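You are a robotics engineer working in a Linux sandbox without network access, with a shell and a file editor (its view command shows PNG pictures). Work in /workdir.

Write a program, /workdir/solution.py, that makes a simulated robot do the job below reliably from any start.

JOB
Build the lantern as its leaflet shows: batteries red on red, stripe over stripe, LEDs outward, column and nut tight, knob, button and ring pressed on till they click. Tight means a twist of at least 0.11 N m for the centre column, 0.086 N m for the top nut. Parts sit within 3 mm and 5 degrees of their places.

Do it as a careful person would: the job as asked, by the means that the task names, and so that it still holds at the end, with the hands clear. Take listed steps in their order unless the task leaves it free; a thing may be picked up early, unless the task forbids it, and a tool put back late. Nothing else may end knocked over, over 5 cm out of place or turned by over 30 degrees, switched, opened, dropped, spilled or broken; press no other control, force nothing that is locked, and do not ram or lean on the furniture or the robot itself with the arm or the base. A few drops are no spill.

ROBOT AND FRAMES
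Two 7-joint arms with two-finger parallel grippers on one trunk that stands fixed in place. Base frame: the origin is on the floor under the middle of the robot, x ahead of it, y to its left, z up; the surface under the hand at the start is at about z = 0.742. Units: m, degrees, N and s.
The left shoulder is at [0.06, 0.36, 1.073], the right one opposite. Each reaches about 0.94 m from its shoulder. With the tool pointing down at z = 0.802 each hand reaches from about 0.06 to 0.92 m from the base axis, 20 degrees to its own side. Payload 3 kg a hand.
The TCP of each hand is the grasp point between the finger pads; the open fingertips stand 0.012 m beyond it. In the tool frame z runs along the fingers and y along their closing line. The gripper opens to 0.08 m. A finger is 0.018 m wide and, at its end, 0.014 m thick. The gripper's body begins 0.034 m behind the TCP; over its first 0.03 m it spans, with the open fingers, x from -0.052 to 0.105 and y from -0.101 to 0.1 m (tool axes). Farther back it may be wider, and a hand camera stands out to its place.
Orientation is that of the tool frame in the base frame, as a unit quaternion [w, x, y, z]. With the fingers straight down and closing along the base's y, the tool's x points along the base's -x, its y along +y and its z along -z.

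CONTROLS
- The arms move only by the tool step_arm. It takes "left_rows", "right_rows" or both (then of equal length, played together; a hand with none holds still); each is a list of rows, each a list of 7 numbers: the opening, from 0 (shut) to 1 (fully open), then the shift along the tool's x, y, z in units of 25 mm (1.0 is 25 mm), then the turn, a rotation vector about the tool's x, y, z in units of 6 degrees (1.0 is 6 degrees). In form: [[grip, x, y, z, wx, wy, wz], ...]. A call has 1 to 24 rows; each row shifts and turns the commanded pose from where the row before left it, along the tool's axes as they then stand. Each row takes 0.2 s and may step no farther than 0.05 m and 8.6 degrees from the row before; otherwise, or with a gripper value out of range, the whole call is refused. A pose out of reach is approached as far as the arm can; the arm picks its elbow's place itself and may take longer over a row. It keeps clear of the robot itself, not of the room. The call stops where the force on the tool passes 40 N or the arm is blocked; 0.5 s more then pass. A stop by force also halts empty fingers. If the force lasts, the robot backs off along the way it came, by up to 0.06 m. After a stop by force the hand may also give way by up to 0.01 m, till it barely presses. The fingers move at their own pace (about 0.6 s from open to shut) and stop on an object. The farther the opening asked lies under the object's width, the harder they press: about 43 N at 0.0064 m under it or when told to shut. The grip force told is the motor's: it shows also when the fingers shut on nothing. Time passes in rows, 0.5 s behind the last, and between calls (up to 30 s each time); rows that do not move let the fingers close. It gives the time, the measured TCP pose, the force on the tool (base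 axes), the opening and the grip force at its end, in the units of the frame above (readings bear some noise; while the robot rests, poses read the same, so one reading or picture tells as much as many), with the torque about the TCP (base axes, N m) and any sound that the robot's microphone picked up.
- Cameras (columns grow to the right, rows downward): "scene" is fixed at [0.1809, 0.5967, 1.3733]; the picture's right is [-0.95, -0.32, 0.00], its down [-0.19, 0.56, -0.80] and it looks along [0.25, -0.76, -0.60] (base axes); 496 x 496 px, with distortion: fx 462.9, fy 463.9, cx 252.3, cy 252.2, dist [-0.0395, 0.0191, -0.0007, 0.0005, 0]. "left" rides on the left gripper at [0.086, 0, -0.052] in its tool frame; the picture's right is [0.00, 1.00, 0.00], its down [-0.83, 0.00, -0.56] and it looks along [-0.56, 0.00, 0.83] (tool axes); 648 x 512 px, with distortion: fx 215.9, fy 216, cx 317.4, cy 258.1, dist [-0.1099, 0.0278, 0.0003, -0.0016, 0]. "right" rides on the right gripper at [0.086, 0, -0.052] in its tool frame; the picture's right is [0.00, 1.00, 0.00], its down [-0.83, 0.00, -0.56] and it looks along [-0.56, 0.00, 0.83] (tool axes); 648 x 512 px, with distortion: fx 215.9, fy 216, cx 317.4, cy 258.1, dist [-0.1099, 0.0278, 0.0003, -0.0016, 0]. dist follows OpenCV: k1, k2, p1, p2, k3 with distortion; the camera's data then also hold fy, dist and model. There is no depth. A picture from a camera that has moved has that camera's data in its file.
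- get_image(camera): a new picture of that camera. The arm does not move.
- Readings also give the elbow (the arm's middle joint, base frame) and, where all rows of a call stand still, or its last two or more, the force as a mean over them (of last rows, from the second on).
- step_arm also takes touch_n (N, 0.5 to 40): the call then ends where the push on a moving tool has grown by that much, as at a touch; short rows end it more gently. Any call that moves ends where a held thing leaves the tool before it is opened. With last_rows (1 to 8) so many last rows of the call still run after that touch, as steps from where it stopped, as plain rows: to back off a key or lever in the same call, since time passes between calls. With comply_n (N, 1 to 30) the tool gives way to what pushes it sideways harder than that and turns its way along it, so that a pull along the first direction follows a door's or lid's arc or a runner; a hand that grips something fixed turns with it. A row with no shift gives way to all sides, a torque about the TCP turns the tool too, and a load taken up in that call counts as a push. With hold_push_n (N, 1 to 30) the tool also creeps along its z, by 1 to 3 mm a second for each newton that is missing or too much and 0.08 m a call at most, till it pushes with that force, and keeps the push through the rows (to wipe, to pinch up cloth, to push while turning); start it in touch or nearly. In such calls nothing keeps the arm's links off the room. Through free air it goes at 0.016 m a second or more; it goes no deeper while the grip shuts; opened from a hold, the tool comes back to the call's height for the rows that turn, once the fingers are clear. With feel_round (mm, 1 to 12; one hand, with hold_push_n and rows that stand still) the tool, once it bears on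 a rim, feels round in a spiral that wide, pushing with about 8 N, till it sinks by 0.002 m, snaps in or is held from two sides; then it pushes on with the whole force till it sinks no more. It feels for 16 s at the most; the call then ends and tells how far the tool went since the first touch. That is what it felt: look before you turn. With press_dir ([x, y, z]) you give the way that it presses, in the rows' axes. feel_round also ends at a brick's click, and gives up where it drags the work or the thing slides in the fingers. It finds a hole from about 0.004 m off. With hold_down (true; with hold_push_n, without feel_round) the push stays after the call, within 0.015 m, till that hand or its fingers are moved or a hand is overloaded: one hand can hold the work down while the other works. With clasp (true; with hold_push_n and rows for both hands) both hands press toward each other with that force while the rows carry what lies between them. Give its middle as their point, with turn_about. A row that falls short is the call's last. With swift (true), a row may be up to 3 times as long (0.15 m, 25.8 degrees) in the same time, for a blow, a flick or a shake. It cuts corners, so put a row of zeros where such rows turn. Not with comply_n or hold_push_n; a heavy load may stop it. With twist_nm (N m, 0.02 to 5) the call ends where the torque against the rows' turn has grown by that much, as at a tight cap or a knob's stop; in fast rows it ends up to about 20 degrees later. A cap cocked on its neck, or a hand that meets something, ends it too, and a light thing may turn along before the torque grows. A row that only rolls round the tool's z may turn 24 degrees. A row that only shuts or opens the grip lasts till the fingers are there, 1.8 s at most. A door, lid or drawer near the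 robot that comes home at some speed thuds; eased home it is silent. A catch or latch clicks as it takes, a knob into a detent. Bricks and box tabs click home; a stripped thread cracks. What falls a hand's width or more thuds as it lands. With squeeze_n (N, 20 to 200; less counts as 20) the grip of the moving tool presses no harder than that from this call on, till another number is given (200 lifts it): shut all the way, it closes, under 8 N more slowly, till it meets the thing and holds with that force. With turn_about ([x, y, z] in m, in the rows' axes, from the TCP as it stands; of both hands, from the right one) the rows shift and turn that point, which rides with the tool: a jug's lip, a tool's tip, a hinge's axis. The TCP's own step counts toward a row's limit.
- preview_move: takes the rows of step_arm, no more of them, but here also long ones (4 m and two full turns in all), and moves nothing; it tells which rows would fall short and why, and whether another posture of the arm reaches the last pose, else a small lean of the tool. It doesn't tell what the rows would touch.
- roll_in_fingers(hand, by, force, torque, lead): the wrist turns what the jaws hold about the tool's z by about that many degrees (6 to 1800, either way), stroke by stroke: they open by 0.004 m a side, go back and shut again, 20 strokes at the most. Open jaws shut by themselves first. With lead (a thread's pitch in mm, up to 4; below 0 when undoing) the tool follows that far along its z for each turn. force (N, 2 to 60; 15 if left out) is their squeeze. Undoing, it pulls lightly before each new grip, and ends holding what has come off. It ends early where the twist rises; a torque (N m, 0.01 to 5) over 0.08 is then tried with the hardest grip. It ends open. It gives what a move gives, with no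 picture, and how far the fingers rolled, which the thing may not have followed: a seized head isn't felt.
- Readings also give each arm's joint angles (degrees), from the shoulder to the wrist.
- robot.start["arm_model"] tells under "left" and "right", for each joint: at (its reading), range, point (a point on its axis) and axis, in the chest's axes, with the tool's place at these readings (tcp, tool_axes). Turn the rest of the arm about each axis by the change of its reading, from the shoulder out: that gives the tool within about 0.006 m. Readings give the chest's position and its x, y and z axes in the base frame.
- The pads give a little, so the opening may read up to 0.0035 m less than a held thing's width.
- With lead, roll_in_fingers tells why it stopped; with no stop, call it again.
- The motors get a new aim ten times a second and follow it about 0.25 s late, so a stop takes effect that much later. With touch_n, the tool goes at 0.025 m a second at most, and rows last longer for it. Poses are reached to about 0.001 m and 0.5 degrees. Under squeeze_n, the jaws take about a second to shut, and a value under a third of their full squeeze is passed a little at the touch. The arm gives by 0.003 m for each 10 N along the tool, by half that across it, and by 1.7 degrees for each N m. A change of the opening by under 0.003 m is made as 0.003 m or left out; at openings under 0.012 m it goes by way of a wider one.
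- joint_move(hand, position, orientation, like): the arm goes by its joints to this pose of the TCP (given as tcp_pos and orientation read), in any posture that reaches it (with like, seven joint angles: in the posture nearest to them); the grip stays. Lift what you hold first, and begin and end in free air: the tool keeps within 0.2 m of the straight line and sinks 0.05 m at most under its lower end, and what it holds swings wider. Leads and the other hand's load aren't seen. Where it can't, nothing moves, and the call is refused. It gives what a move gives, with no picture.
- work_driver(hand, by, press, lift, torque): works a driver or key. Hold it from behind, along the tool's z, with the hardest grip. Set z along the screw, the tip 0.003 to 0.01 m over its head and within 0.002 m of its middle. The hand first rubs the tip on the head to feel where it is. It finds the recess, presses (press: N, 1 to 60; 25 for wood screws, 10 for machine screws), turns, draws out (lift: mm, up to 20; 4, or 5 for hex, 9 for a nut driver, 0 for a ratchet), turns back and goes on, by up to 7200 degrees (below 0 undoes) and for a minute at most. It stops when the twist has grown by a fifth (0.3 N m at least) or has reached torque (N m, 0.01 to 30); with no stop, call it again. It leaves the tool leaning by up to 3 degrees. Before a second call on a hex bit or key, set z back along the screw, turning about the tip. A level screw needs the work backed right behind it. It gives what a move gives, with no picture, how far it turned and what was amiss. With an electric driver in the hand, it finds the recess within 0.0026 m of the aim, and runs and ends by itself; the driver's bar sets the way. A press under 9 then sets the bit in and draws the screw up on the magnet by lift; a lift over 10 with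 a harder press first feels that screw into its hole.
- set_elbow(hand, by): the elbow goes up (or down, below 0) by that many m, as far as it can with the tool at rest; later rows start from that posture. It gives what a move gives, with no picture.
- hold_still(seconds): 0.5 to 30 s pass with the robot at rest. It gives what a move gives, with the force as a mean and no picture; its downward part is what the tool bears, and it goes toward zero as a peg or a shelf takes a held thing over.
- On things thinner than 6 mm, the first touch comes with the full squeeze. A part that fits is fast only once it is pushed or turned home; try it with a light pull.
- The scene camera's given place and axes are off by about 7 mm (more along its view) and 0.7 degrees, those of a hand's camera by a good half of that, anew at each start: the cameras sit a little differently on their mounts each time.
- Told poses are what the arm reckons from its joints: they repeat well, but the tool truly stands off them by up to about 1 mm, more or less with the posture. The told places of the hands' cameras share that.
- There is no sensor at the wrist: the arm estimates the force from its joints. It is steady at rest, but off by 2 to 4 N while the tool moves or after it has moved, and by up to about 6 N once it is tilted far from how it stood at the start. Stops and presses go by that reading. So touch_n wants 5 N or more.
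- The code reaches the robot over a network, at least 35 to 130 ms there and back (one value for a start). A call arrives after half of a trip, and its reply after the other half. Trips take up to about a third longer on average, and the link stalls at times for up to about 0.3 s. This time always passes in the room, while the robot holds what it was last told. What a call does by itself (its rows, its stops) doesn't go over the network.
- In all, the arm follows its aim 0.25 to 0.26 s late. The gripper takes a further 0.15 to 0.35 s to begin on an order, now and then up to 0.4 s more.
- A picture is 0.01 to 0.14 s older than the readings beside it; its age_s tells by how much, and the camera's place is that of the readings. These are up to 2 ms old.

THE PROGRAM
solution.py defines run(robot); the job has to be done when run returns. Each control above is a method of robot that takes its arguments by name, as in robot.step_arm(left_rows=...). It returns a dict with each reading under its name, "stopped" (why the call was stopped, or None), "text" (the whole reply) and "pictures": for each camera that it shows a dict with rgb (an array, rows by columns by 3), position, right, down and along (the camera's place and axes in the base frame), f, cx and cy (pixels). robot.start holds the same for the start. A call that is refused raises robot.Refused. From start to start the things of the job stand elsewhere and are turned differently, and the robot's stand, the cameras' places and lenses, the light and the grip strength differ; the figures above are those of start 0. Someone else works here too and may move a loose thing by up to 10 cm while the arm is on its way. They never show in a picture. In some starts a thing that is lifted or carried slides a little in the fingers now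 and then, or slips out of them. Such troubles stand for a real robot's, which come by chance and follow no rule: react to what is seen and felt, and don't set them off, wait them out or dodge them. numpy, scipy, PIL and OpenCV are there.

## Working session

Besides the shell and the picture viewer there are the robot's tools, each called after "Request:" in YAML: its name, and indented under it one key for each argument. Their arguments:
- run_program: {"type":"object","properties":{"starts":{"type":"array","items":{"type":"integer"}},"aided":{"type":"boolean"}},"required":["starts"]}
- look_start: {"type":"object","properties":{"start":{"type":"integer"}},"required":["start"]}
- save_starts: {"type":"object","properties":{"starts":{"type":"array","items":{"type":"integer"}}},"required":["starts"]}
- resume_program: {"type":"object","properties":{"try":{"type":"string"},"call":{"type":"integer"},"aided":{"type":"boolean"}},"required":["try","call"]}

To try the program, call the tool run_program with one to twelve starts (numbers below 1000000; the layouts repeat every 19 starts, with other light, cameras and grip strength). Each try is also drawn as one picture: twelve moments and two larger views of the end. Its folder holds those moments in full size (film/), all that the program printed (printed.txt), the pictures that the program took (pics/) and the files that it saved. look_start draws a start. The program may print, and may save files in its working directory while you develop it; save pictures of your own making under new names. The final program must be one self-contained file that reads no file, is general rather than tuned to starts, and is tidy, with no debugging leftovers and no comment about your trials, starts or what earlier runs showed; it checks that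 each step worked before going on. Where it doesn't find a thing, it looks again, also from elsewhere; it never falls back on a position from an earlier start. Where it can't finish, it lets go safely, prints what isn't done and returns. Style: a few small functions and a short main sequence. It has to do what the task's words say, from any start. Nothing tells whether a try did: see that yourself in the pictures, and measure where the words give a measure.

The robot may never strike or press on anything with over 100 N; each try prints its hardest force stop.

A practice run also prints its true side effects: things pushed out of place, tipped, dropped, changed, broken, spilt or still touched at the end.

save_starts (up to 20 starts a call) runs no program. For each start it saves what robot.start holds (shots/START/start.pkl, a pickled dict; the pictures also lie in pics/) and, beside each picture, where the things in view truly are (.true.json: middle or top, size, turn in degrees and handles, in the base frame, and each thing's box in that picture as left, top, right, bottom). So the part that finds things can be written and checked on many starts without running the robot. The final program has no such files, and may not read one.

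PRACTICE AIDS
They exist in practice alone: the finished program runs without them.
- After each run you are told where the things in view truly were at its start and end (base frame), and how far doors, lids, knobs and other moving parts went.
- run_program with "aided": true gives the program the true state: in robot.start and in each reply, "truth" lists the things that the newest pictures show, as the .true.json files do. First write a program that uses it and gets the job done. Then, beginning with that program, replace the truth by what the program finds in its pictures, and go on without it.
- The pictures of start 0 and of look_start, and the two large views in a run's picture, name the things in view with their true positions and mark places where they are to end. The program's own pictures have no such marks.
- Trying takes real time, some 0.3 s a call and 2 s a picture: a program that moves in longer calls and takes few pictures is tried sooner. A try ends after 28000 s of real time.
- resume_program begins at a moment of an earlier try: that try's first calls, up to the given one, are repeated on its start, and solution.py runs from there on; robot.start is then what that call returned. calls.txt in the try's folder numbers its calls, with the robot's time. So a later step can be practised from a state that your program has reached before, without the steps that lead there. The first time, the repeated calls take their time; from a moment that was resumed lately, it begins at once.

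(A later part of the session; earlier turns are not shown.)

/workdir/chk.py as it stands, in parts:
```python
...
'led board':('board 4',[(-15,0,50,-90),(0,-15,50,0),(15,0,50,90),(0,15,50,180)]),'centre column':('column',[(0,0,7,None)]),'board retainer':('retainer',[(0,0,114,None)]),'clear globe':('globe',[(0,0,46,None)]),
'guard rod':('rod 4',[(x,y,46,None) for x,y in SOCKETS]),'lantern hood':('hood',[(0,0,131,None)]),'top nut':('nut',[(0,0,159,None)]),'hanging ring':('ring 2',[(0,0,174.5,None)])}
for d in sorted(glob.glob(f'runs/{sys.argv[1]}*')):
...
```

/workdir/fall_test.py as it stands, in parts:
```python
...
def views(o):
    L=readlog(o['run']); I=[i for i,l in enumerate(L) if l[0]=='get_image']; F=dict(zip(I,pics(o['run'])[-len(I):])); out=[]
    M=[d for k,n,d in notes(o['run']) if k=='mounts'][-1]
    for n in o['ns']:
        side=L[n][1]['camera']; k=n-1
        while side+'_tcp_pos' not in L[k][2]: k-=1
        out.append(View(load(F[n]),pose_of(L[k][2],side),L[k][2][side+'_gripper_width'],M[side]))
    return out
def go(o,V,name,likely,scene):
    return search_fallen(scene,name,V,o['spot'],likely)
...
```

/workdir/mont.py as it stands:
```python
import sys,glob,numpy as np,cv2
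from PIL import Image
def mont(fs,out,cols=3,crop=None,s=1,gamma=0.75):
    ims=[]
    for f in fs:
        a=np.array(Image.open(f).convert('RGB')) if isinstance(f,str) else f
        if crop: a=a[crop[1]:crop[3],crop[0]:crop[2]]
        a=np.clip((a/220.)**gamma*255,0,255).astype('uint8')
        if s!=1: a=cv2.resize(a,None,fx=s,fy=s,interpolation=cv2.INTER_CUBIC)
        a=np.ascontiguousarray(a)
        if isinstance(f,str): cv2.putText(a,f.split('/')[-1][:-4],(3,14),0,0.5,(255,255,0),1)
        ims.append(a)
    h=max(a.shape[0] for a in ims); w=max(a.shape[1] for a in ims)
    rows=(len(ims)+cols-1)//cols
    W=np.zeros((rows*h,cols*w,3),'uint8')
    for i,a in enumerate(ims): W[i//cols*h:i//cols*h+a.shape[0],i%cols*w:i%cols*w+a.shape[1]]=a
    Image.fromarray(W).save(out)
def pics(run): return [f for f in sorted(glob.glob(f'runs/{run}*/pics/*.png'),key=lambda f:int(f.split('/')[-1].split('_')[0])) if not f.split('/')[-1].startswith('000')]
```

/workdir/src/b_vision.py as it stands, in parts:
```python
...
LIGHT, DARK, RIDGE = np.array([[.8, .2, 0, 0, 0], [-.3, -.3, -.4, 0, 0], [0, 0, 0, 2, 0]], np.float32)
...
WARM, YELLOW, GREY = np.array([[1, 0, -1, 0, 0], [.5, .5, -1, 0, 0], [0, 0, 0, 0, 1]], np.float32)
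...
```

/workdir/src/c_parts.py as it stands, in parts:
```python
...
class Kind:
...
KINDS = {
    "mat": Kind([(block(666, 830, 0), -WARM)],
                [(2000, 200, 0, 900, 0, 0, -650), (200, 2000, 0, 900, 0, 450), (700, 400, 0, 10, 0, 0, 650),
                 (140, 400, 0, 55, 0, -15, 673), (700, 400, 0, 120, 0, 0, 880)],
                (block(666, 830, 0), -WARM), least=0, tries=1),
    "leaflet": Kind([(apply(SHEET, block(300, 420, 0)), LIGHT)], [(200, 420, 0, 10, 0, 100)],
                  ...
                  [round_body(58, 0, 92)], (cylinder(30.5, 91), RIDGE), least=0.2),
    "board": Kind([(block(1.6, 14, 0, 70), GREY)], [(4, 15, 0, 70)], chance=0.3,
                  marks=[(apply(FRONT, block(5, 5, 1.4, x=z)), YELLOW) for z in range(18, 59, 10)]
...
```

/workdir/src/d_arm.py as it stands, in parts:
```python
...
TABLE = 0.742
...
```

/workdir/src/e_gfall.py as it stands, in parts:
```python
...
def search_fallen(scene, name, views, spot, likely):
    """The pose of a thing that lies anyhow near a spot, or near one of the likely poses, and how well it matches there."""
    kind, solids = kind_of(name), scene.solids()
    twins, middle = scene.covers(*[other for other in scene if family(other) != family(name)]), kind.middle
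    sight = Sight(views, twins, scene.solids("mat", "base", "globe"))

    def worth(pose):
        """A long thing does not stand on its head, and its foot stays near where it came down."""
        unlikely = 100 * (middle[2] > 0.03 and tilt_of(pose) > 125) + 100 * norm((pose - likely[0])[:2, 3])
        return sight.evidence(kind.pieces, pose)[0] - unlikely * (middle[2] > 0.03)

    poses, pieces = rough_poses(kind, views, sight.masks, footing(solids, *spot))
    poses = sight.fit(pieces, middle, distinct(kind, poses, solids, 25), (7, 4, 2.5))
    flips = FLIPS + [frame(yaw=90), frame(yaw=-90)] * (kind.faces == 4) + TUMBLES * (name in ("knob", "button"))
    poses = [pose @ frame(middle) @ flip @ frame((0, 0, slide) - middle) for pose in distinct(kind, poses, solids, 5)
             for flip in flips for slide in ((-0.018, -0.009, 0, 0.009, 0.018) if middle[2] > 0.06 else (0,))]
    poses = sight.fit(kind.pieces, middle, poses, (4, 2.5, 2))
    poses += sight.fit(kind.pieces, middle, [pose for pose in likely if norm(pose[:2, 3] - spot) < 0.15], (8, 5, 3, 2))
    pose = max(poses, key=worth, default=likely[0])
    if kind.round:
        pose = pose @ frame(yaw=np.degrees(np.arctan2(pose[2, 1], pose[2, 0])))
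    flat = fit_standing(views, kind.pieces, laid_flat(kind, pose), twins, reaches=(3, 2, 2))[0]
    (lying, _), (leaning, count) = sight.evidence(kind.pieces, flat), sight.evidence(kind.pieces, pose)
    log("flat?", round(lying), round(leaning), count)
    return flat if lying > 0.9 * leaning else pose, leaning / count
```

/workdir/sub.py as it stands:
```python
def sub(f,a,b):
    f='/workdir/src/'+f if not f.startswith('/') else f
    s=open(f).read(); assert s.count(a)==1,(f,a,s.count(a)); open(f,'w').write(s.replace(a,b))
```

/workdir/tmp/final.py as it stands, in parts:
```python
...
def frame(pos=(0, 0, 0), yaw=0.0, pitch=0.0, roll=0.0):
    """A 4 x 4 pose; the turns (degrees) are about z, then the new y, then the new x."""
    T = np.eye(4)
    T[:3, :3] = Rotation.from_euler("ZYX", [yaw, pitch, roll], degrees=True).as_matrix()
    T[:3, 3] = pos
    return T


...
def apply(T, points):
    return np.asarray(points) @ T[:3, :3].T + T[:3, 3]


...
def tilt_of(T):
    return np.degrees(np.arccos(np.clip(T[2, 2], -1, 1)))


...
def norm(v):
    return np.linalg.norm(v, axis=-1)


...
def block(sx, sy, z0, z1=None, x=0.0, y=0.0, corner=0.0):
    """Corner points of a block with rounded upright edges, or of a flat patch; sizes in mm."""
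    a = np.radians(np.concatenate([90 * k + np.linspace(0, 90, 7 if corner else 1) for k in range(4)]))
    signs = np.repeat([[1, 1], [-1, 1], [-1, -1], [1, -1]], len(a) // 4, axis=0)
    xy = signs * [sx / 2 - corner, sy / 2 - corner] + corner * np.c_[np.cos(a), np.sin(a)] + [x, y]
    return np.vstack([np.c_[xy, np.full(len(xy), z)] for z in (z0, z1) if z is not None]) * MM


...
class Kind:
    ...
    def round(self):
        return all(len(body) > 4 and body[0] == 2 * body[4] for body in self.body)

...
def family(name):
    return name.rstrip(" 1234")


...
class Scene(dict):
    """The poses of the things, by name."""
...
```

View /workdir/tmp/a.png

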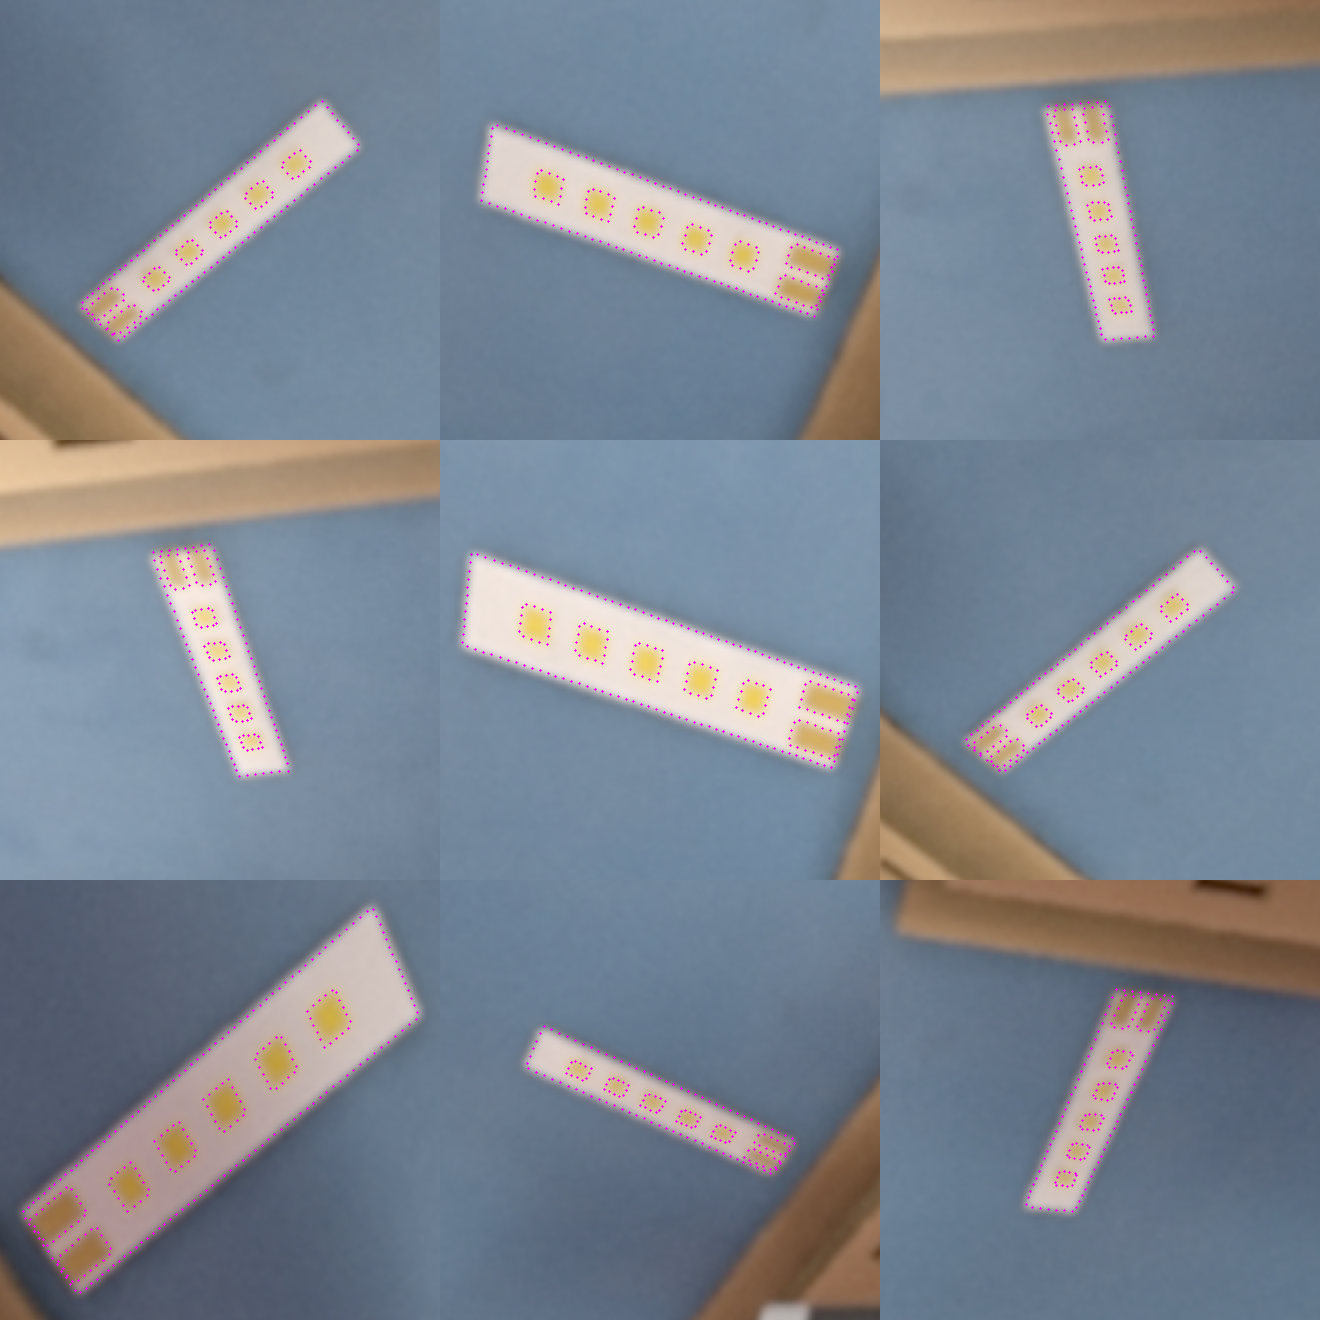

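```bash
cd /workdir && cat src/b_vision.py
```

```text
# ---------------------------------------------------------------- pictures and outline fitting

CAMERA = frame((0.0864, 0, -0.0512), 0, -34.21) @ frame(yaw=90)
# Weights of red, green, blue, of thin bright lines and of greyness, by which an outline stands out.
LIGHT, DARK, RIDGE = np.array([[.8, .2, 0, 0, 0], [-.3, -.3, -.4, 0, 0], [0, 0, 0, 2, 0]], np.float32)
GREEN, RED, BLUE = np.array([[0, 1, -1, 0, 0], [.35, -.35, 0, 0, 0], [0, 0, 1, 0, 0]], np.float32)
WARM, YELLOW, GREY = np.array([[1, 0, -1, 0, 0], [.5, .5, -1, 0, 0], [0, 0, 0, 0, 1]], np.float32)


def cylinder(radius, z0, z1=None, x=0.0, y=0.0):
    """Corner points of an upright cylinder, or of a disc; sizes in mm."""
    a = np.linspace(0, 2 * np.pi, 40, endpoint=False)
    rims = [np.c_[x + radius * np.cos(a), y + radius * np.sin(a), np.full(40, z)] for z in (z0, z1) if z is not None]
    return np.vstack(rims) * MM


def block(sx, sy, z0, z1=None, x=0.0, y=0.0, corner=0.0):
    """Corner points of a block with rounded upright edges, or of a flat patch; sizes in mm."""
    a = np.radians(np.concatenate([90 * k + np.linspace(0, 90, 7 if corner else 1) for k in range(4)]))
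    signs = np.repeat([[1, 1], [-1, 1], [-1, -1], [1, -1]], len(a) // 4, axis=0)
    xy = signs * [sx / 2 - corner, sy / 2 - corner] + corner * np.c_[np.cos(a), np.sin(a)] + [x, y]
    return np.vstack([np.c_[xy, np.full(len(xy), z)] for z in (z0, z1) if z is not None]) * MM


def sample(image, uv):
    uv = uv.astype(np.float32)
    return cv2.remap(image, uv[..., 0], uv[..., 1], cv2.INTER_NEAREST if image.dtype == np.uint8 else cv2.INTER_CUBIC)


class View:
    """A hand camera's picture, freed of lens distortion, with the tool pose at which it was taken."""

    def __init__(self, picture, tool, width, mount):
        self.K = np.array([[picture["f"], 0, picture["cx"]], [0, picture["fy"], picture["cy"]], [0, 0, 1]])
        size = picture["rgb"].shape[1::-1]
        maps = cv2.initUndistortRectifyMap(self.K, np.array(picture["dist"], float), None, self.K, size, cv2.CV_32FC1)
        rgb = cv2.remap(picture["rgb"].astype(np.float32), *maps, cv2.INTER_CUBIC)
        lines = cv2.morphologyEx(cv2.GaussianBlur(rgb[..., 0], (0, 0), 0.8), cv2.MORPH_TOPHAT,
                                 cv2.getStructuringElement(cv2.MORPH_ELLIPSE, (9, 9)))
        smooth = cv2.GaussianBlur(rgb, (0, 0), 0.6)
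        grey = cv2.morphologyEx(-100 * np.ptp(smooth, axis=2) / (smooth.max(2) + 10), cv2.MORPH_OPEN, np.ones((3, 3)))
        self.image, self.layers = np.dstack([rgb, lines, grey]), {}
        self.tool, self.width, self.mount = tool, width, mount

    @property
    def camera(self):
        return self.tool @ self.mount

    def pixels(self, points):
        """Pixels of points that are given in the camera's frame."""
        return points[..., :2] / np.maximum(points[..., 2:], 1e-3) * self.K.diagonal()[:2] + self.K[:2, 2]

    def project(self, points):
        return self.pixels(apply(inv(self.camera), points))

    def layer(self, colour):
        if tuple(colour) not in self.layers:
            self.layers[tuple(colour)] = self.image @ colour
        return self.layers[tuple(colour)]

    def open_pixels(self, covers=()):
        """A mask of what is hidden neither by the hand nor by convex covers, given by their corners."""
        mask = np.zeros(self.image.shape[:2], np.uint8)
        mask[4:-4, 4:-4] = 1
        half = self.width / 2 / MM
        hand = [block(44, 200, -34, -40)]
        for side in (1, -1):
            hand += [block(17.6, 14.2, -5.8, 10, y=side * (half + 7.1)),
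                     np.vstack([block(17.6, 6, -5.8, y=side * (half + 11.5)), block(21, 26, -34, y=side * (half + 13)),
                                block(21, 12, -20, y=side * (half + 20))])]
        for corners in [apply(self.tool, piece) for piece in hand] + list(covers):
            hull = cv2.convexHull(self.project(corners).round().astype(np.int32))
            cv2.fillConvexPoly(mask, hull, 0)
        return cv2.erode(mask, np.ones((3, 3), np.uint8))


def outline(view, corners, to_camera, spacing=2.0):
    """Points along the outline of a convex piece, their pixels, and the outward normals there."""
    uv = view.pixels(apply(to_camera, corners))
    a = cv2.convexHull(uv.astype(np.float32), returnPoints=False).ravel()
    b = np.roll(a, -1)
    length = norm(uv[b] - uv[a]) + 1e-9
    ends = np.cumsum(length)
    count = int(np.clip(ends[-1] / spacing, 12, 250))
    at = (np.arange(count) + 0.5) * ends[-1] / count
    k = np.searchsorted(ends, at)
    t = ((ends[k] - at) / length[k])[:, None]
    points = t * corners[a[k]] + (1 - t) * corners[b[k]]
    along = (uv[b[k]] - uv[a[k]]) / length[k, None]
    return points, view.pixels(apply(to_camera, points)), np.c_[along[:, 1], -along[:, 0]]


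def faces_away(corners, to_camera):
    """Whether a piece is a flat patch that is seen from behind."""
    normal = np.cross(corners[1] - corners[0], corners[-1] - corners[0])
    flat = np.abs((corners - corners[0]) @ normal).max() < 1e-6 * norm(normal)
    return flat and apply(to_camera, corners[0]) @ (to_camera[:3, :3] @ normal) > 0


def find_edges(view, pieces, to_camera, reach, mask=None):
    """Looks across each outline for the step in its colour: model points, edge pixels, normals, step sizes."""
    steps = np.arange(-reach - 1.5, reach + 1.51, 0.5)
    found = []
    for corners, colour in pieces:
        points, uv, normal = outline(view, corners, to_camera)
        profile = sample(view.layer(colour), uv[:, None] + steps[None, :, None] * normal[:, None])
        slope = -ndimage.gaussian_filter1d(profile, 1.5, axis=1, order=1, mode="nearest") * 2
        k = np.argmax(slope[:, 2:-2] * (1 - 0.4 * (steps[2:-2] / (reach + 1)) ** 2), axis=1) + 2
        rows = np.arange(len(k))
        k = k - 1 + np.argmax([slope[rows, k + d] for d in (-1, 0, 1)], axis=0)
        before, peak, after = (slope[rows, k + d] for d in (-1, 0, 1))
        offset = steps[k] + 0.25 * (before - after) / np.minimum(before - 2 * peak + after, -1e-6)
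        strength = np.where((peak >= before) & (peak >= after), peak, 0)
        keep = np.ones(len(k), bool) if mask is None else sample(mask, uv[None])[0] > 0
        keep &= not faces_away(corners, to_camera)
        edge = uv + np.clip(offset, -99, 99)[:, None] * normal
        found.append([column[keep] for column in (points, edge, normal, strength)])
    return [np.concatenate(column) for column in zip(*found)]


def fit(sightings, spread, reaches=(8, 4, 2.5, 2), weakest=2.5):
    """Fits parameters x, from zero and of the given spread, so that outlines lie on edges.

    A sighting is (view, mask, pieces, place), where place(x) is the pieces' pose in the camera's frame.
    Returns x and, for each sighting, the share of its outline that is matched.
    """
    spread = np.array(spread, float)
    x = np.zeros(len(spread))
    for reach in reaches:
        edges = [find_edges(view, pieces, place(x * spread), reach, mask) for view, mask, pieces, place in sightings]
        trust = [np.clip(e[3] / weakest - 0.5, 0, 1.5) / 1.5 for e in edges]

        def misfit(x):
            return [((view.pixels(apply(place(x * spread), points)) - uv) * normal).sum(1)
                    for (view, _, _, place), (points, uv, normal, _) in zip(sightings, edges)]

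        r = np.concatenate(misfit(x))
        J = np.array([(np.concatenate(misfit(x + 0.01 * e)) - r) / 0.01 for e in np.eye(len(x))]).T
        step = np.zeros(len(x))
        for scale in np.geomspace(reach, max(reach / 4, 0.5), 6):
            weight = np.concatenate(trust) / (1 + ((r + J @ step) / scale) ** 2) ** 2
            step = -np.linalg.solve(J.T @ (J * weight[:, None]) + np.eye(len(x)), J.T @ (weight * r) + x)
        x = x + step
    return x * spread, [float(np.sum(t * (np.abs(r) < 1.2)) / max(len(t), 10)) for t, r in zip(trust, misfit(x))]


def fit_standing(views, pieces, pose, covers=(), shift=0.004, turn=0.1, **options):
    """The pose of a thing that has slid or turned a little on the table, and the share of its outline that is matched."""
    def placed(x):
        return nudged(pose, [x[0], x[1], 0, 0, 0, x[2]])

    sightings = [(v, v.open_pixels(covers), pieces, lambda x, c=inv(v.camera): c @ placed(x)) for v in views]
    x, shares = fit(sightings, [shift, shift, turn], **options)
    return placed(x), float(np.mean(shares))


def finger_pieces(width):
    half = width / 2 / MM
    return [piece for side in (1, -1) for piece in (
        (block(18.9, 8.8, -4.5, 9.8, x=-0.65, y=side * (half + 5.0)), DARK),
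        (block(0.02, 5.05, -4.5, 10.0, x=8.8, y=side * (half + 11.92)), LIGHT))]


def mount_by_fingers(view):
    """A first guess of how a camera sits on its hand."""
    tries = []
    for dx, dy in itertools.product((-0.006, 0, 0.006), repeat=2):
        start = CAMERA @ frame((dx, dy, 0))
        x, shares = fit([(view, None, finger_pieces(view.width), lambda x: inv(start @ frame(x)))], [0.005] * 3,
                        reaches=(12, 8, 4, 2))
        tries.append((shares[0], start @ frame(x)))
    return max(tries, key=lambda t: t[0])[1]


def calibrate(views, things):
    """How a camera truly sits on its hand, from the fingers and from things (pieces, pose) seen from several sides."""
    start = views[0].mount
    sightings = []
    for view in views:
        sightings.append((view, None, finger_pieces(view.width), lambda x: inv(start @ twist(x[:6]))))
        mask = view.open_pixels()
        for k, (pieces, pose) in enumerate(things):
            def place(x, tool=view.tool, pose=pose, k=6 + 3 * k):
                return inv(tool @ start @ twist(x[:6])) @ pose @ twist([x[k], x[k + 1], 0, 0, 0, x[k + 2]])
            sightings.append((view, mask, pieces, place))
    x, _ = fit(sightings, [0.004] * 3 + [0.007] * 3 + [0.004, 0.004, 0.05] * len(things), reaches=(8, 4, 2.5, 2))
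    return start @ twist(x[:6])
```

```bash
cd /workdir && cat fall_test.py fall_set.py | head -70; python3 - <<'E'
from dev import *
for d in sorted(glob.glob('runs/04[0-3]*'))[::2]:
    out=[]
    for f in (pics(d.split('/')[-1])[k] for k in (4,7,14)):
        rgb=np.array(Image.open(f))[::4,::4,:3].reshape(-1,3).astype(float)
        b=(rgb[:,2]-rgb[:,0])/(rgb.sum(1)+30); m=np.median(rgb[b>np.percentile(b,70)],0)
        out.append((m/m[1]).round(2))
    print(d[5:],*out)
E
```

```text
from dev import *
import dev, collections
dev.log=lambda *a:None
NAMES={'base':'lantern base','deck':'lantern deck','hood':'lantern hood','battery':'battery','retainer':'board retainer','globe':'clear globe','knob':'dimmer knob','rod':'guard rod','board':'led board','button':'switch button','nut':'top nut','ring':'hanging ring','column':'centre column'}
S=pickle.load(open('fall_set.pkl','rb')); cnt=collections.Counter(); E=[]
for o in S:
    cnt[o['run'],o['name']]+=1
    if cnt[o['run'],o['name']]<=3: E.append(o)
def views(o):
    L=readlog(o['run']); I=[i for i,l in enumerate(L) if l[0]=='get_image']; F=dict(zip(I,pics(o['run'])[-len(I):])); out=[]
    M=[d for k,n,d in notes(o['run']) if k=='mounts'][-1]
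    for n in o['ns']:
        side=L[n][1]['camera']; k=n-1
        while side+'_tcp_pos' not in L[k][2]: k-=1
        out.append(View(load(F[n]),pose_of(L[k][2],side),L[k][2][side+'_gripper_width'],M[side]))
    return out
def go(o,V,name,likely,scene):
    return search_fallen(scene,name,V,o['spot'],likely)
def one(a):
    i,mode=a; o=E[i]; V=views(o); name=o['name']; scene=Scene(o['scene']); old=scene.pop(name); t0=time.time()
    if mode=='pos':
        likely=[frame((*o['spot'],TABLE+0.006)) if o['drop'] else old,old]
        pose,score=go(o,V,name,likely,scene); c=apply(pose,kind_of(name).middle)
        T=[t for t in o['truth'] if t['name']==NAMES[family(name)]]
        t=min(T,key=lambda t:norm(c-t['centre'])) if T else None
        far=min([norm(np.array(t['centre'][:2])-o['spot']) for t in T if all(norm(apply(scene[x],kind_of(x).middle)-t['centre'])>0.01 for x in scene if family(x)==family(name))] or [9])
        return f"{i} {o['run']} {name:9} {o['how'].split()[-1][:5]:5} was {o['score']:.2f} now {score:.2f} err {norm(c-t['centre'])*1000 if t else -1:.0f} tilt {tilt_of(pose):.0f}/{t and t['tilt']} z {(c[2]-TABLE)*1000:.0f} far {far*1000:.0f} {time.time()-t0:.0f}s"
    line=f"{i} {o['run']} "
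    for x in ['rod 4','knob','board 4','nut','button','column','ring','retainer','globe','battery 2','hood'][i%3::3]:
        sc=Scene(scene)
        if family(x)==family(name) or norm(sc[x][:2,3]-o['spot'])<0.2: continue
        sc.pop(x); pose,score=go(o,V,x,[frame((*o['spot'],TABLE+0.006))],sc)
        line+=f"| {x} {score:.2f} {(apply(pose,kind_of(x).middle)*1000-[0,0,742]).round().astype(int) if score>0.2 else ''}"
    return line
if __name__=='__main__':
    from multiprocessing import Pool
    cv2.setNumThreads(1)
    idx=[int(a) for a in sys.argv[2:]] or range(len(E))
    with Pool(2) as P:
        for l in P.imap(one,[(i,sys.argv[1]) for i in idx]): print(l,flush=True)
"""collects past fallen searches: run, name, spot, view numbers, likely, truth"""
from dev import *
import re,os
NAMES={'rod':'guard rod','knob':'dimmer knob'}
out=[]
for d in sorted(glob.glob('runs/0[2-9]*')):
    r=d.split('/')[-1]
    if not os.path.exists(d+'/dev.txt') or int(r[:3])<int(sys.argv[1]): continue
    T=open(d+'/dev.txt').read().split('\n')
    if not any(l.startswith('look for') for l in T): continue
    L=readlog(r); S=[(n,x) for k,n,x in notes(r) if k=='state']
    if L[0][2].get('t',1)>0 or not S: continue
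    I=[i for i,l in enumerate(L) if l[0]=='get_image' and l[1]['camera']!='scene']
    k=None; last=None; first=False
    for l in T:
        if l.startswith('== state'):
            n=int(re.search(r'call (\d+)',l)[1]); k=sum(i<=n for i in I); st=[x for m,x in S if m==n][0]; scene=dict(st['scene'])
        elif k is None: continue
        elif l.startswith('lantern searched'): k+=2
        elif re.match('see |lantern |turn ',l): k+=1
        elif l.startswith('LOST'): last=[float(v) for v in re.search(r'\[(.*?)\]',l)[1].split()]
        elif l.startswith('lost:'): how=l; first=True
        elif l.startswith('look for'):
            m=re.match(r'look for (.*?) \[(.*?)\] (\d) (\S+)',l); c=int(m[3]); ns=I[k:k+c]; k+=c
            if c>1: out.append(dict(run=r,name=m[1],spot=np.array([float(v) for v in m[2].split()]),ns=ns,score=float(m[4]),scene=scene,built=st['built'],how=how,first=first,
                drop=last if 'slipped' in how else None,truth=L[ns[-1]][2].get('truth',[])+L[ns[0]][2].get('truth',[])))
            first=False
pickle.dump(out,open('fall_set.pkl','wb'))
print(len(out)); import collections; print(collections.Counter(family(o['name']) for o in out))
print({t['name'] for o in out for t in o['truth']})
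040_start60 [0.78 1.   1.27] [0.76 1.   1.17] [0.79 1.   1.28]
040_start63 [0.8  1.   1.25] [0.72 1.   1.25] [0.77 1.   1.3 ]
040_start66 [0.78 1.   1.26] [0.71 1.   1.32] [0.7  1.   1.31]
040_start68 [0.82 1.   1.25] [0.72 1.   1.27] [0.77 1.   1.31]
040_start70 [0.78 1.   1.3 ] [0.71 1.   1.31] [0.78 1.   1.34]
041_start66 [0.78 1.   1.26] [0.74 1.   1.18] [0.74 1.   1.2 ]
041_start72 [0.76 1.   1.31] [0.74 1.   1.29] [0.74 1.   1.32]
041_start74 [0.74 1.   1.31] [0.72 1.   1.35] [0.71 1.   1.34]
041_start76 [0.77 1.   1.25] [0.75 1.   1.25] [0.74 1.   1.18]
041_start78 [0.76 1.   1.25] [0.71 1.   1.33] [0.75 1.   1.31]
042_start79 [0.74 1.   1.3 ] [0.75 1.   1.24] [0.74 1.   1.26]
042_start81 [0.74 1.   1.26] [0.73 1.   1.26] [0.76 1.   1.34]
042_start83 [0.76 1.   1.28] [0.79 1.   1.23] [0.79 1.   1.3 ]
042_start85 [0.74 1.   1.3 ] [0.72 1.   1.2 ] [0.71 1.   1.22]
042_start87 [0.73 1.   1.28] [0.78 1.   1.11] [0.75 1.   1.29]
043_start81 [0.75 1.   1.26] [0.73 1.   1.26] [0.74 1.   1.23]
043_start88 [0.74 1.   1.36] [0.64 1.   1.43] [0.72 1.   1.36]
043_start90 [0.78 1.   1.28] [0.77 1.   1.19] [0.77 1.   1.28]
043_start92 [0.71 1.   1.34] [0.72 1.   1.25] [0.73 1.   1.29]
043_start94 [0.75 1.   1.27] [0.8  1.   1.17] [0.74 1.   1.34]
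```

```bash
cd /workdir && export OMP_NUM_THREADS=1 OPENBLAS_NUM_THREADS=1 && cp fall_set.pkl tmp/fall_set_old.pkl && python3 fall_set.py 20 | head -2 && cat > bt.py <<'E'
from fall_test import *
import fall_test
VAR={'grey':GREY,'mix':GREY+LIGHT/4}
def job(a):
    i,var=a; KINDS['board'].looks=[(block(1.6,14,0,70),VAR[var])]; logs=[]; dev.log=lambda *a:logs.append(a)
    o=E[i]; V=views(o)
    if family(o['name'])=='board':
        scene=Scene(o['scene']); old=scene.pop(o['name'])
        pose,score=go(o,V,o['name'],[frame((*o['spot'],TABLE+0.006)) if o['drop'] else old,old],scene); c=apply(pose,KINDS['board'].middle)
        T=[t for t in o['truth'] if t['name']=='led board']; t=min(T,key=lambda t:norm(c-t['centre'])) if T else None
        return f"{score:.2f} {logs[-1][1:]} err {norm(c-t['centre'])*1000 if t else -1:.0f} up {pose[2,0]:.2f} tilt {tilt_of(pose):.0f}/{t and t['tilt']}"
    sc=Scene(o['scene']); sc.pop('board 4'); pose,score=go(o,V,'board 4',[frame((*o['spot'],TABLE+0.006))],sc)
    return f"NEG {score:.2f} far {norm(o['scene']['board 4'][:2,3]-o['spot']):.2f}"
if __name__=='__main__':
    from multiprocessing import Pool
    cv2.setNumThreads(1)
    idx=[i for i,o in enumerate(E) if (family(o['name'])=='board')==(sys.argv[1]=='pos')]
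    if sys.argv[1]!='pos': idx=[i for i in idx if norm(E[i]['scene']['board 4'][:2,3]-E[i]['spot'])>.17][::3]
    with Pool(2) as P:
        R=P.imap(job,[(i,v) for i in idx for v in VAR])
        for i in idx: print(i,E[i]['run'],E[i]['name'],*['| '+next(R) for v in VAR],flush=True)
E
timeout 560 python3 bt.py pos
```

```text
217
Counter({'board': 87, 'rod': 25, 'ring': 23, 'knob': 18, 'globe': 15, 'battery': 13, 'hood': 11, 'button': 9, 'retainer': 5, 'nut': 5, 'base': 4, 'column': 1, 'deck': 1})
20 038_start56 board 1 | 0.43 (232, 237, 546) err 1 up -1.00 tilt 90/90 | 0.50 (267, 273, 545) err 1 up -1.00 tilt 90/90
50 040_start70 board 3 | 0.36 (40, 101, 278) err 1 up -0.02 tilt 1/0 | 0.34 (34, 93, 277) err 1 up -0.01 tilt 1/0
54 040_start71 board 2 | 0.32 (30, 91, 284) err 2 up -0.05 tilt 3/2 | 0.30 (22, 84, 283) err 2 up -0.04 tilt 3/2
67 041_start77 board 4 | 0.30 (32, 81, 267) err 1 up 0.03 tilt 2/3 | 0.28 (30, 75, 267) err 1 up 0.04 tilt 3/3
69 042_start71 board 4 | 0.23 (-64, 97, 423) err 3 up -0.23 tilt 113/115 | 0.26 (-55, 111, 420) err 3 up -0.16 tilt 113/115
70 042_start71 board 4 | 0.23 (-75, 98, 425) err 4 up -0.25 tilt 113/115 | 0.31 (-66, 130, 424) err 3 up -0.23 tilt 114/115
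71 042_start71 board 4 | 0.19 (-19, 51, 266) err 53 up -0.40 tilt 88/2 | 0.07 (-24, 16, 228) err 143 up 0.28 tilt 30/115
93 043_start71 board 2 | 0.12 (-32, 61, 525) err 9 up -0.56 tilt 91/90 | 0.46 (251, 245, 538) err 1 up -1.00 tilt 90/90
94 043_start71 board 2 | 0.30 (160, 166, 555) err 2 up -1.00 tilt 90/90 | 0.45 (247, 254, 560) err 2 up -1.00 tilt 90/90
95 043_start71 board 2 | 0.27 (119, 160, 585) err 2 up -0.85 tilt 91/90 | 0.41 (223, 244, 590) err 1 up -1.00 tilt 90/90
99 043_start88 board 1 | 0.44 (169, 228, 523) err 1 up -1.00 tilt 86/87 | 0.52 (195, 274, 523) err 1 up -0.99 tilt 87/87
100 043_start88 board 1 | 0.43 (232, 228, 529) err 1 up -1.00 tilt 90/90 | 0.53 (283, 281, 533) err 1 up -1.00 tilt 90/90
101 043_start88 board 1 | 0.46 (245, 238, 519) err 1 up -1.00 tilt 90/90 | 0.53 (273, 275, 520) err 1 up -1.00 tilt 90/90
106 043_start94 board 2 | 0.39 (217, 200, 511) err 1 up -1.00 tilt 90/90 | 0.50 (259, 256, 513) err 1 up -1.00 tilt 90/90
107 043_start94 board 2 | 0.37 (213, 191, 516) err 0 up -1.00 tilt 90/90 | 0.49 (262, 255, 517) err 0 up -1.00 tilt 90/90
108 043_start94 board 2 | 0.38 (213, 194, 516) err 1 up -1.00 tilt 90/90 | 0.48 (257, 250, 518) err 1 up -1.00 tilt 90/90
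```

```bash
cd /workdir && export OMP_NUM_THREADS=1 OPENBLAS_NUM_THREADS=1 && timeout 570 python3 bt.py neg
```

```text
1 037_start49 ring | NEG 0.10 far 0.19 | NEG -0.03 far 0.19
7 037_start53 battery 2 | NEG 0.10 far 0.25 | NEG 0.43 far 0.25
12 037_start54 globe | NEG 0.14 far 0.47 | NEG 0.16 far 0.47
16 038_start53 column | NEG 0.18 far 0.20 | NEG 0.32 far 0.20
22 038_start59 battery 2 | NEG 0.10 far 0.23 | NEG 0.40 far 0.23
29 040_start61 base | NEG 0.20 far 0.21 | NEG 0.24 far 0.21
32 040_start63 ring | NEG 0.26 far 0.18 | NEG 0.28 far 0.18
36 040_start65 hood | NEG 0.11 far 0.39 | NEG 0.44 far 0.39
39 040_start65 ring | NEG 0.21 far 0.33 | NEG 0.15 far 0.33
42 040_start66 knob | NEG 0.09 far 0.67 | NEG 0.41 far 0.67
47 040_start69 hood | NEG 0.13 far 0.19 | NEG 0.07 far 0.19
52 040_start70 rod 4 | NEG 0.22 far 0.29 | NEG 0.12 far 0.29
57 040_start71 rod 3 | NEG 0.27 far 0.33 | NEG 0.36 far 0.33
60 041_start70 hood | NEG 0.16 far 0.23 | NEG 0.18 far 0.23
63 041_start72 nut | NEG -0.21 far 0.21 | NEG -0.19 far 0.21
66 041_start76 battery 2 | NEG 0.07 far 0.21 | NEG 0.19 far 0.21
74 042_start79 ring | NEG 0.07 far 0.18 | NEG 0.33 far 0.18
77 042_start82 ring | NEG 0.07 far 0.23 | NEG 0.36 far 0.23
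80 042_start83 ring | NEG 0.35 far 0.27 | NEG 0.21 far 0.27
83 042_start84 globe | NEG -0.19 far 0.20 | NEG 0.00 far 0.20
88 042_start87 deck | NEG 0.04 far 0.18 | NEG 0.25 far 0.18
92 042_start87 ring | NEG 0.07 far 0.21 | NEG 0.04 far 0.21
98 043_start88 button | NEG 0.13 far 0.40 | NEG 0.39 far 0.40
109 043_start94 rod 4 | NEG 0.27 far 0.22 | NEG 0.26 far 0.22
```

```bash
cd /workdir && export OMP_NUM_THREADS=1 OPENBLAS_NUM_THREADS=1 && sed -i "s|^VAR=.*|VAR={'wide':(block(1.6,15.2,-.6,70.6),GREY),'both':(block(1.6,14.8,-.4,70.4),GREY+LIGHT/14)}|; s|\[(block(1.6,14,0,70),VAR\[var\])\]|[VAR[var]]|" bt.py && (python3 bt.py pos; python3 bt.py neg) > tmp/bt.txt 2>&1; cat tmp/bt.txt
```

```text
20 038_start56 board 1 | 0.51 (273, 282, 554) err 0 up -1.00 tilt 90/90 | 0.51 (272, 281, 551) err 0 up -1.00 tilt 90/90
50 040_start70 board 3 | 0.30 (26, 86, 282) err 1 up -0.01 tilt 1/0 | 0.32 (27, 89, 280) err 1 up -0.01 tilt 1/0
54 040_start71 board 2 | 0.30 (19, 84, 285) err 2 up -0.04 tilt 3/2 | 0.31 (23, 89, 284) err 2 up -0.04 tilt 3/2
67 041_start77 board 4 | 0.27 (29, 73, 269) err 1 up 0.04 tilt 2/3 | 0.29 (30, 77, 268) err 1 up 0.04 tilt 3/3
69 042_start71 board 4 | 0.23 (-62, 99, 430) err 3 up -0.19 tilt 112/115 | 0.25 (-60, 105, 427) err 3 up -0.19 tilt 112/115
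70 042_start71 board 4 | 0.27 (-75, 115, 430) err 2 up -0.15 tilt 114/115 | 0.27 (-73, 117, 428) err 3 up -0.16 tilt 114/115
71 042_start71 board 4 | -0.05 (-35, -11, 213) err 128 up -0.00 tilt 9/115 | -0.02 (-42, -4, 235) err 143 up 0.45 tilt 27/115
93 043_start71 board 2 | 0.42 (236, 233, 548) err 1 up -1.00 tilt 90/90 | 0.41 (235, 219, 541) err 1 up -1.00 tilt 90/90
94 043_start71 board 2 | 0.41 (239, 235, 568) err 2 up -1.00 tilt 90/90 | 0.41 (236, 231, 566) err 2 up -1.00 tilt 90/90
95 043_start71 board 2 | 0.38 (200, 228, 600) err 1 up -0.94 tilt 89/90 | 0.37 (184, 224, 598) err 2 up -0.94 tilt 90/90
99 043_start88 board 1 | 0.52 (194, 274, 529) err 1 up -0.99 tilt 87/87 | 0.52 (198, 272, 526) err 1 up -0.99 tilt 87/87
100 043_start88 board 1 | 0.51 (283, 295, 574) err 1 up -1.00 tilt 90/90 | 0.52 (283, 282, 539) err 1 up -1.00 tilt 90/90
101 043_start88 board 1 | 0.53 (279, 281, 528) err 1 up -1.00 tilt 90/90 | 0.53 (277, 279, 526) err 1 up -1.00 tilt 90/90
106 043_start94 board 2 | 0.51 (263, 265, 519) err 1 up -1.00 tilt 90/90 | 0.51 (262, 261, 516) err 1 up -1.00 tilt 90/90
107 043_start94 board 2 | 0.51 (265, 266, 524) err 0 up -1.00 tilt 90/90 | 0.51 (264, 264, 522) err 0 up -1.00 tilt 90/90
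108 043_start94 board 2 | 0.50 (264, 265, 526) err 1 up -1.00 tilt 90/90 | 0.50 (261, 261, 523) err 1 up -1.00 tilt 90/90
1 037_start49 ring | NEG 0.03 far 0.19 | NEG -0.03 far 0.19
7 037_start53 battery 2 | NEG 0.10 far 0.25 | NEG 0.22 far 0.25
12 037_start54 globe | NEG 0.19 far 0.47 | NEG 0.21 far 0.47
16 038_start53 column | NEG 0.15 far 0.20 | NEG 0.27 far 0.20
22 038_start59 battery 2 | NEG 0.10 far 0.23 | NEG 0.10 far 0.23
29 040_start61 base | NEG 0.19 far 0.21 | NEG 0.21 far 0.21
32 040_start63 ring | NEG 0.25 far 0.18 | NEG 0.26 far 0.18
36 040_start65 hood | NEG 0.06 far 0.39 | NEG 0.27 far 0.39
39 040_start65 ring | NEG 0.21 far 0.33 | NEG 0.24 far 0.33
42 040_start66 knob | NEG 0.08 far 0.67 | NEG 0.28 far 0.67
47 040_start69 hood | NEG 0.12 far 0.19 | NEG 0.10 far 0.19
52 040_start70 rod 4 | NEG 0.21 far 0.29 | NEG 0.21 far 0.29
57 040_start71 rod 3 | NEG 0.32 far 0.33 | NEG 0.34 far 0.33
60 041_start70 hood | NEG 0.13 far 0.23 | NEG 0.09 far 0.23
63 041_start72 nut | NEG -0.20 far 0.21 | NEG -0.21 far 0.21
66 041_start76 battery 2 | NEG 0.13 far 0.21 | NEG 0.11 far 0.21
74 042_start79 ring | NEG 0.07 far 0.18 | NEG 0.14 far 0.18
77 042_start82 ring | NEG 0.07 far 0.23 | NEG 0.14 far 0.23
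80 042_start83 ring | NEG 0.34 far 0.27 | NEG 0.35 far 0.27
83 042_start84 globe | NEG -0.20 far 0.20 | NEG -0.05 far 0.20
88 042_start87 deck | NEG 0.13 far 0.18 | NEG 0.17 far 0.18
92 042_start87 ring | NEG 0.04 far 0.21 | NEG 0.06 far 0.21
98 043_start88 button | NEG 0.13 far 0.40 | NEG 0.24 far 0.40
109 043_start94 rod 4 | NEG 0.27 far 0.22 | NEG 0.27 far 0.22
```

```bash
cd /workdir && python3 - <<'E'
from sub import sub
sub('c_parts.py','Kind([(block(1.6, 14, 0, 70), GREY)]','Kind([(block(1.6, 14.9, -0.4, 70.4), GREY)]')
E
sed -n 151,240p runs/043_start71/dev.txt | grep -v "flat?\|swing\|now\|look for" | cut -c1-170; grep "^== state" runs/043_start71/dev.txt | sed -n 13,15p; python3 chk.py 043
```

```text
plan board 2 -0.84 False
shift board 2 4.66 (array([-10.67,  -4.44,  34.91, -79.33,  50.54, -50.54]), np.float64(8.917795332606275))
floor [-0.56 -0.61 -0.1 ] [-1.  -0.4  2. ]
gripped board 2 left 0.0 [520.8  250.4  756.1  126.41 125.7   -1.96] [ 10.7  26.9   2.5 140.2   4.   12.1 -81.2] 782.8
lost: the board 2 was missed by the fingers
plan board 2 -0.84 False
shift board 2 4.64 (array([-10.78,  -4.72,  34.88,  55.59,  87.26,  87.26]), np.float64(8.699852038465563))
floor [-0.25 -0.54  0.15] [-1.  -0.5  2.1]
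gripped board 2 left 69.0 [ 526.    251.1   755.2   124.97 -128.56    2.69] [ 33.9  29.2 -15.6 137.4  34.8  15.7  74.9] 875.4
table board 2 [ 720.12  205.05  756.68  113.44 -113.44   25.15] [ 1.28 -0.25  0.32]
lost: the board 2 has to be found again
plan board 2 -0.84 False
shift board 2 4.76 (array([-11.2 ,  -3.53,  35.01, -75.73,  58.11, -58.11]), np.float64(5.341875929799933))
floor [0.22 0.01 0.27] [-0.5 -0.5  1.6]
gripped board 2 left 69.0 [ 719.8   201.1   754.8  -126.76 -125.33   -2.67] [ 13.5  49.2   0.4  93.2  -4.4  38.1 -73.4] 972.5
LOST board 2 [719.5  204.1  804.7  122.42 121.55 -11.43] 0.0 976.4
lost: the board 2 slipped out of the fingers
plan board 2 -0.84 False
shift board 2 4.77 (array([-11.41,  -3.11,  35.  , -75.73,  58.11, -58.11]), np.float64(4.9284928744765875))
floor [0.51 0.19 0.24] [-2.4  0.   1.6]
gripped board 2 left 69.0 [ 725.7   204.2   754.4  -128.29 -125.77   -0.36] [  9.2  50.    4.6  92.   -6.3  38.4 -74. ] 1068.7
table board 2 [720.   202.91 755.92 119.27 119.27 -15.7 ] [ 1.4  -0.71  0.58]
lost: the board 2 has to be found again
plan board 2 -0.84 False
shift board 2 -1.0 None
push board 2 ('left', array([721.25, 176.21, 757.8 , 162.  ,  -0.07,  -0.01]), array([ 0.03, 30.  ,  0.  ]))
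floor [-0.25  0.49  0.3 ] [-0.7  0.2 -1. ]
pushed [-0.05 28.79 -0.2 ] [-3.1 -1.6  2.9] False
lost: the board 2 has to be found again
plan board 2 1.18 True
floor [0.52 1.09 0.4 ] [-0.6  0.5 -0.7]
gripped board 2 left 12.9 [726.7  222.1  754.5  179.88  -0.54   0.18] [  -2.1   50.9   15.4   92.7  -19.    38.9 -157.7] 1250.0
meeting 1.61
== state board 3 call 229 t 445 cpu 26
== state board 4 call 607 t 1302 cpu 222
== state column call 645 t 1532 cpu 223
043_start71  led board: seen 4 xy 3.0 z 0.0 tilt 4 yaw 0; lantern hood:not done
043_start81  led board: seen 4 xy 2.1 z 0.0 tilt 4 yaw 0; lantern hood:not done
043_start83  led board: seen 4 xy 2.9 z 0.0 tilt 4 yaw 1; lantern hood:not done
043_start88  led board: seen 4 xy 2.4 z 0.0 tilt 4 yaw 0; lantern hood:not done
043_start89  led board: seen 4 xy 3.1 z 0.0 tilt 4 yaw 1; lantern hood:not done
043_start90  led board: seen 4 xy 2.1 z 0.0 tilt 4 yaw 0; lantern hood:not done
043_start91  led board: seen 4 xy 2.4 z 0.0 tilt 4 yaw 1; lantern hood:not done
043_start92  led board: seen 4 xy 2.1 z 0.0 tilt 4 yaw 1; lantern hood:not done
043_start93  led board: seen 4 xy 2.8 z 0.0 tilt 4 yaw 0; lantern hood:not done
043_start94  led board: seen 4 xy 2.2 z 0.0 tilt 4 yaw 1; lantern hood:not done
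```

```bash
cd /workdir && python3 - <<'E'
from sub import sub
sub('e_gfall.py','''    return flat if lying > 0.9 * leaning else pose, leaning / count''','''    lies = lying > 0.9 * leaning or apply(pose, middle)[2] < TABLE + 0.002
    return flat if lies else pose, leaning / count''')
E
sed -i "s/('hood',\[/('hood 2',[/; s/('nut',\[/('nut 2',[/" chk.py; python3 chk.py 043; for r in 81 83 92; do grep -v "swing\|now\|flat\|truth\|^see\|^lantern\|^gripped\|^find" runs/043_start$r/dev.txt | grep -A3 "^shift" | grep "^shift\|^plan" | cut -c1-60 | tr '\n' ';'; echo; done
```

```text
043_start71  led board: seen 4 xy 3.0 z 0.0 tilt 4 yaw 0;
043_start81  led board: seen 4 xy 2.1 z 0.0 tilt 4 yaw 0;
043_start83  led board: seen 4 xy 2.9 z 0.0 tilt 4 yaw 1;
043_start88  led board: seen 4 xy 2.4 z 0.0 tilt 4 yaw 0; hanging ring:unseen
043_start89  led board: seen 4 xy 3.1 z 0.0 tilt 4 yaw 1;
043_start90  led board: seen 4 xy 2.1 z 0.0 tilt 4 yaw 0;
043_start91  led board: seen 4 xy 2.4 z 0.0 tilt 4 yaw 1;
043_start92  led board: seen 4 xy 2.1 z 0.0 tilt 4 yaw 1;
043_start93  led board: seen 4 xy 2.8 z 0.0 tilt 4 yaw 0;
043_start94  led board: seen 4 xy 2.2 z 0.0 tilt 4 yaw 1;
shift base 4.68 (array([-44.7 ,   0.  ,  25.5 , 127.28, 127.;shift nut 4.81 (array([  0.  ,   0.  ,  12.  , -90.  , 155.8;shift battery 2 4.92 (array([  0. ,   0. ,  17.5,  -0. , 180;plan battery 2 0.53 False;
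shift base 4.68 (array([  44.7 ,    0.  ,   25.5 , -127.28, ;shift ring 4.71 (array([  0.  ,   9.36,  26.93,  87.26,  87.;shift battery 1 4.84 (array([   0. ,    0. ,   17.5,   -0. ,;plan battery 1 1.32 False;
shift base 4.69 (array([  0. ,  44.7,  25.5,  -0. , 180. ,  ;shift battery 1 4.89 (array([  -0.  ,   -0.  ,   17.5 , -119;plan battery 1 0.74 False;shift knob 4.24 (array([   0.  ,    0.  ,   13.92,  -42.81, ;plan knob 1.34 False;
```

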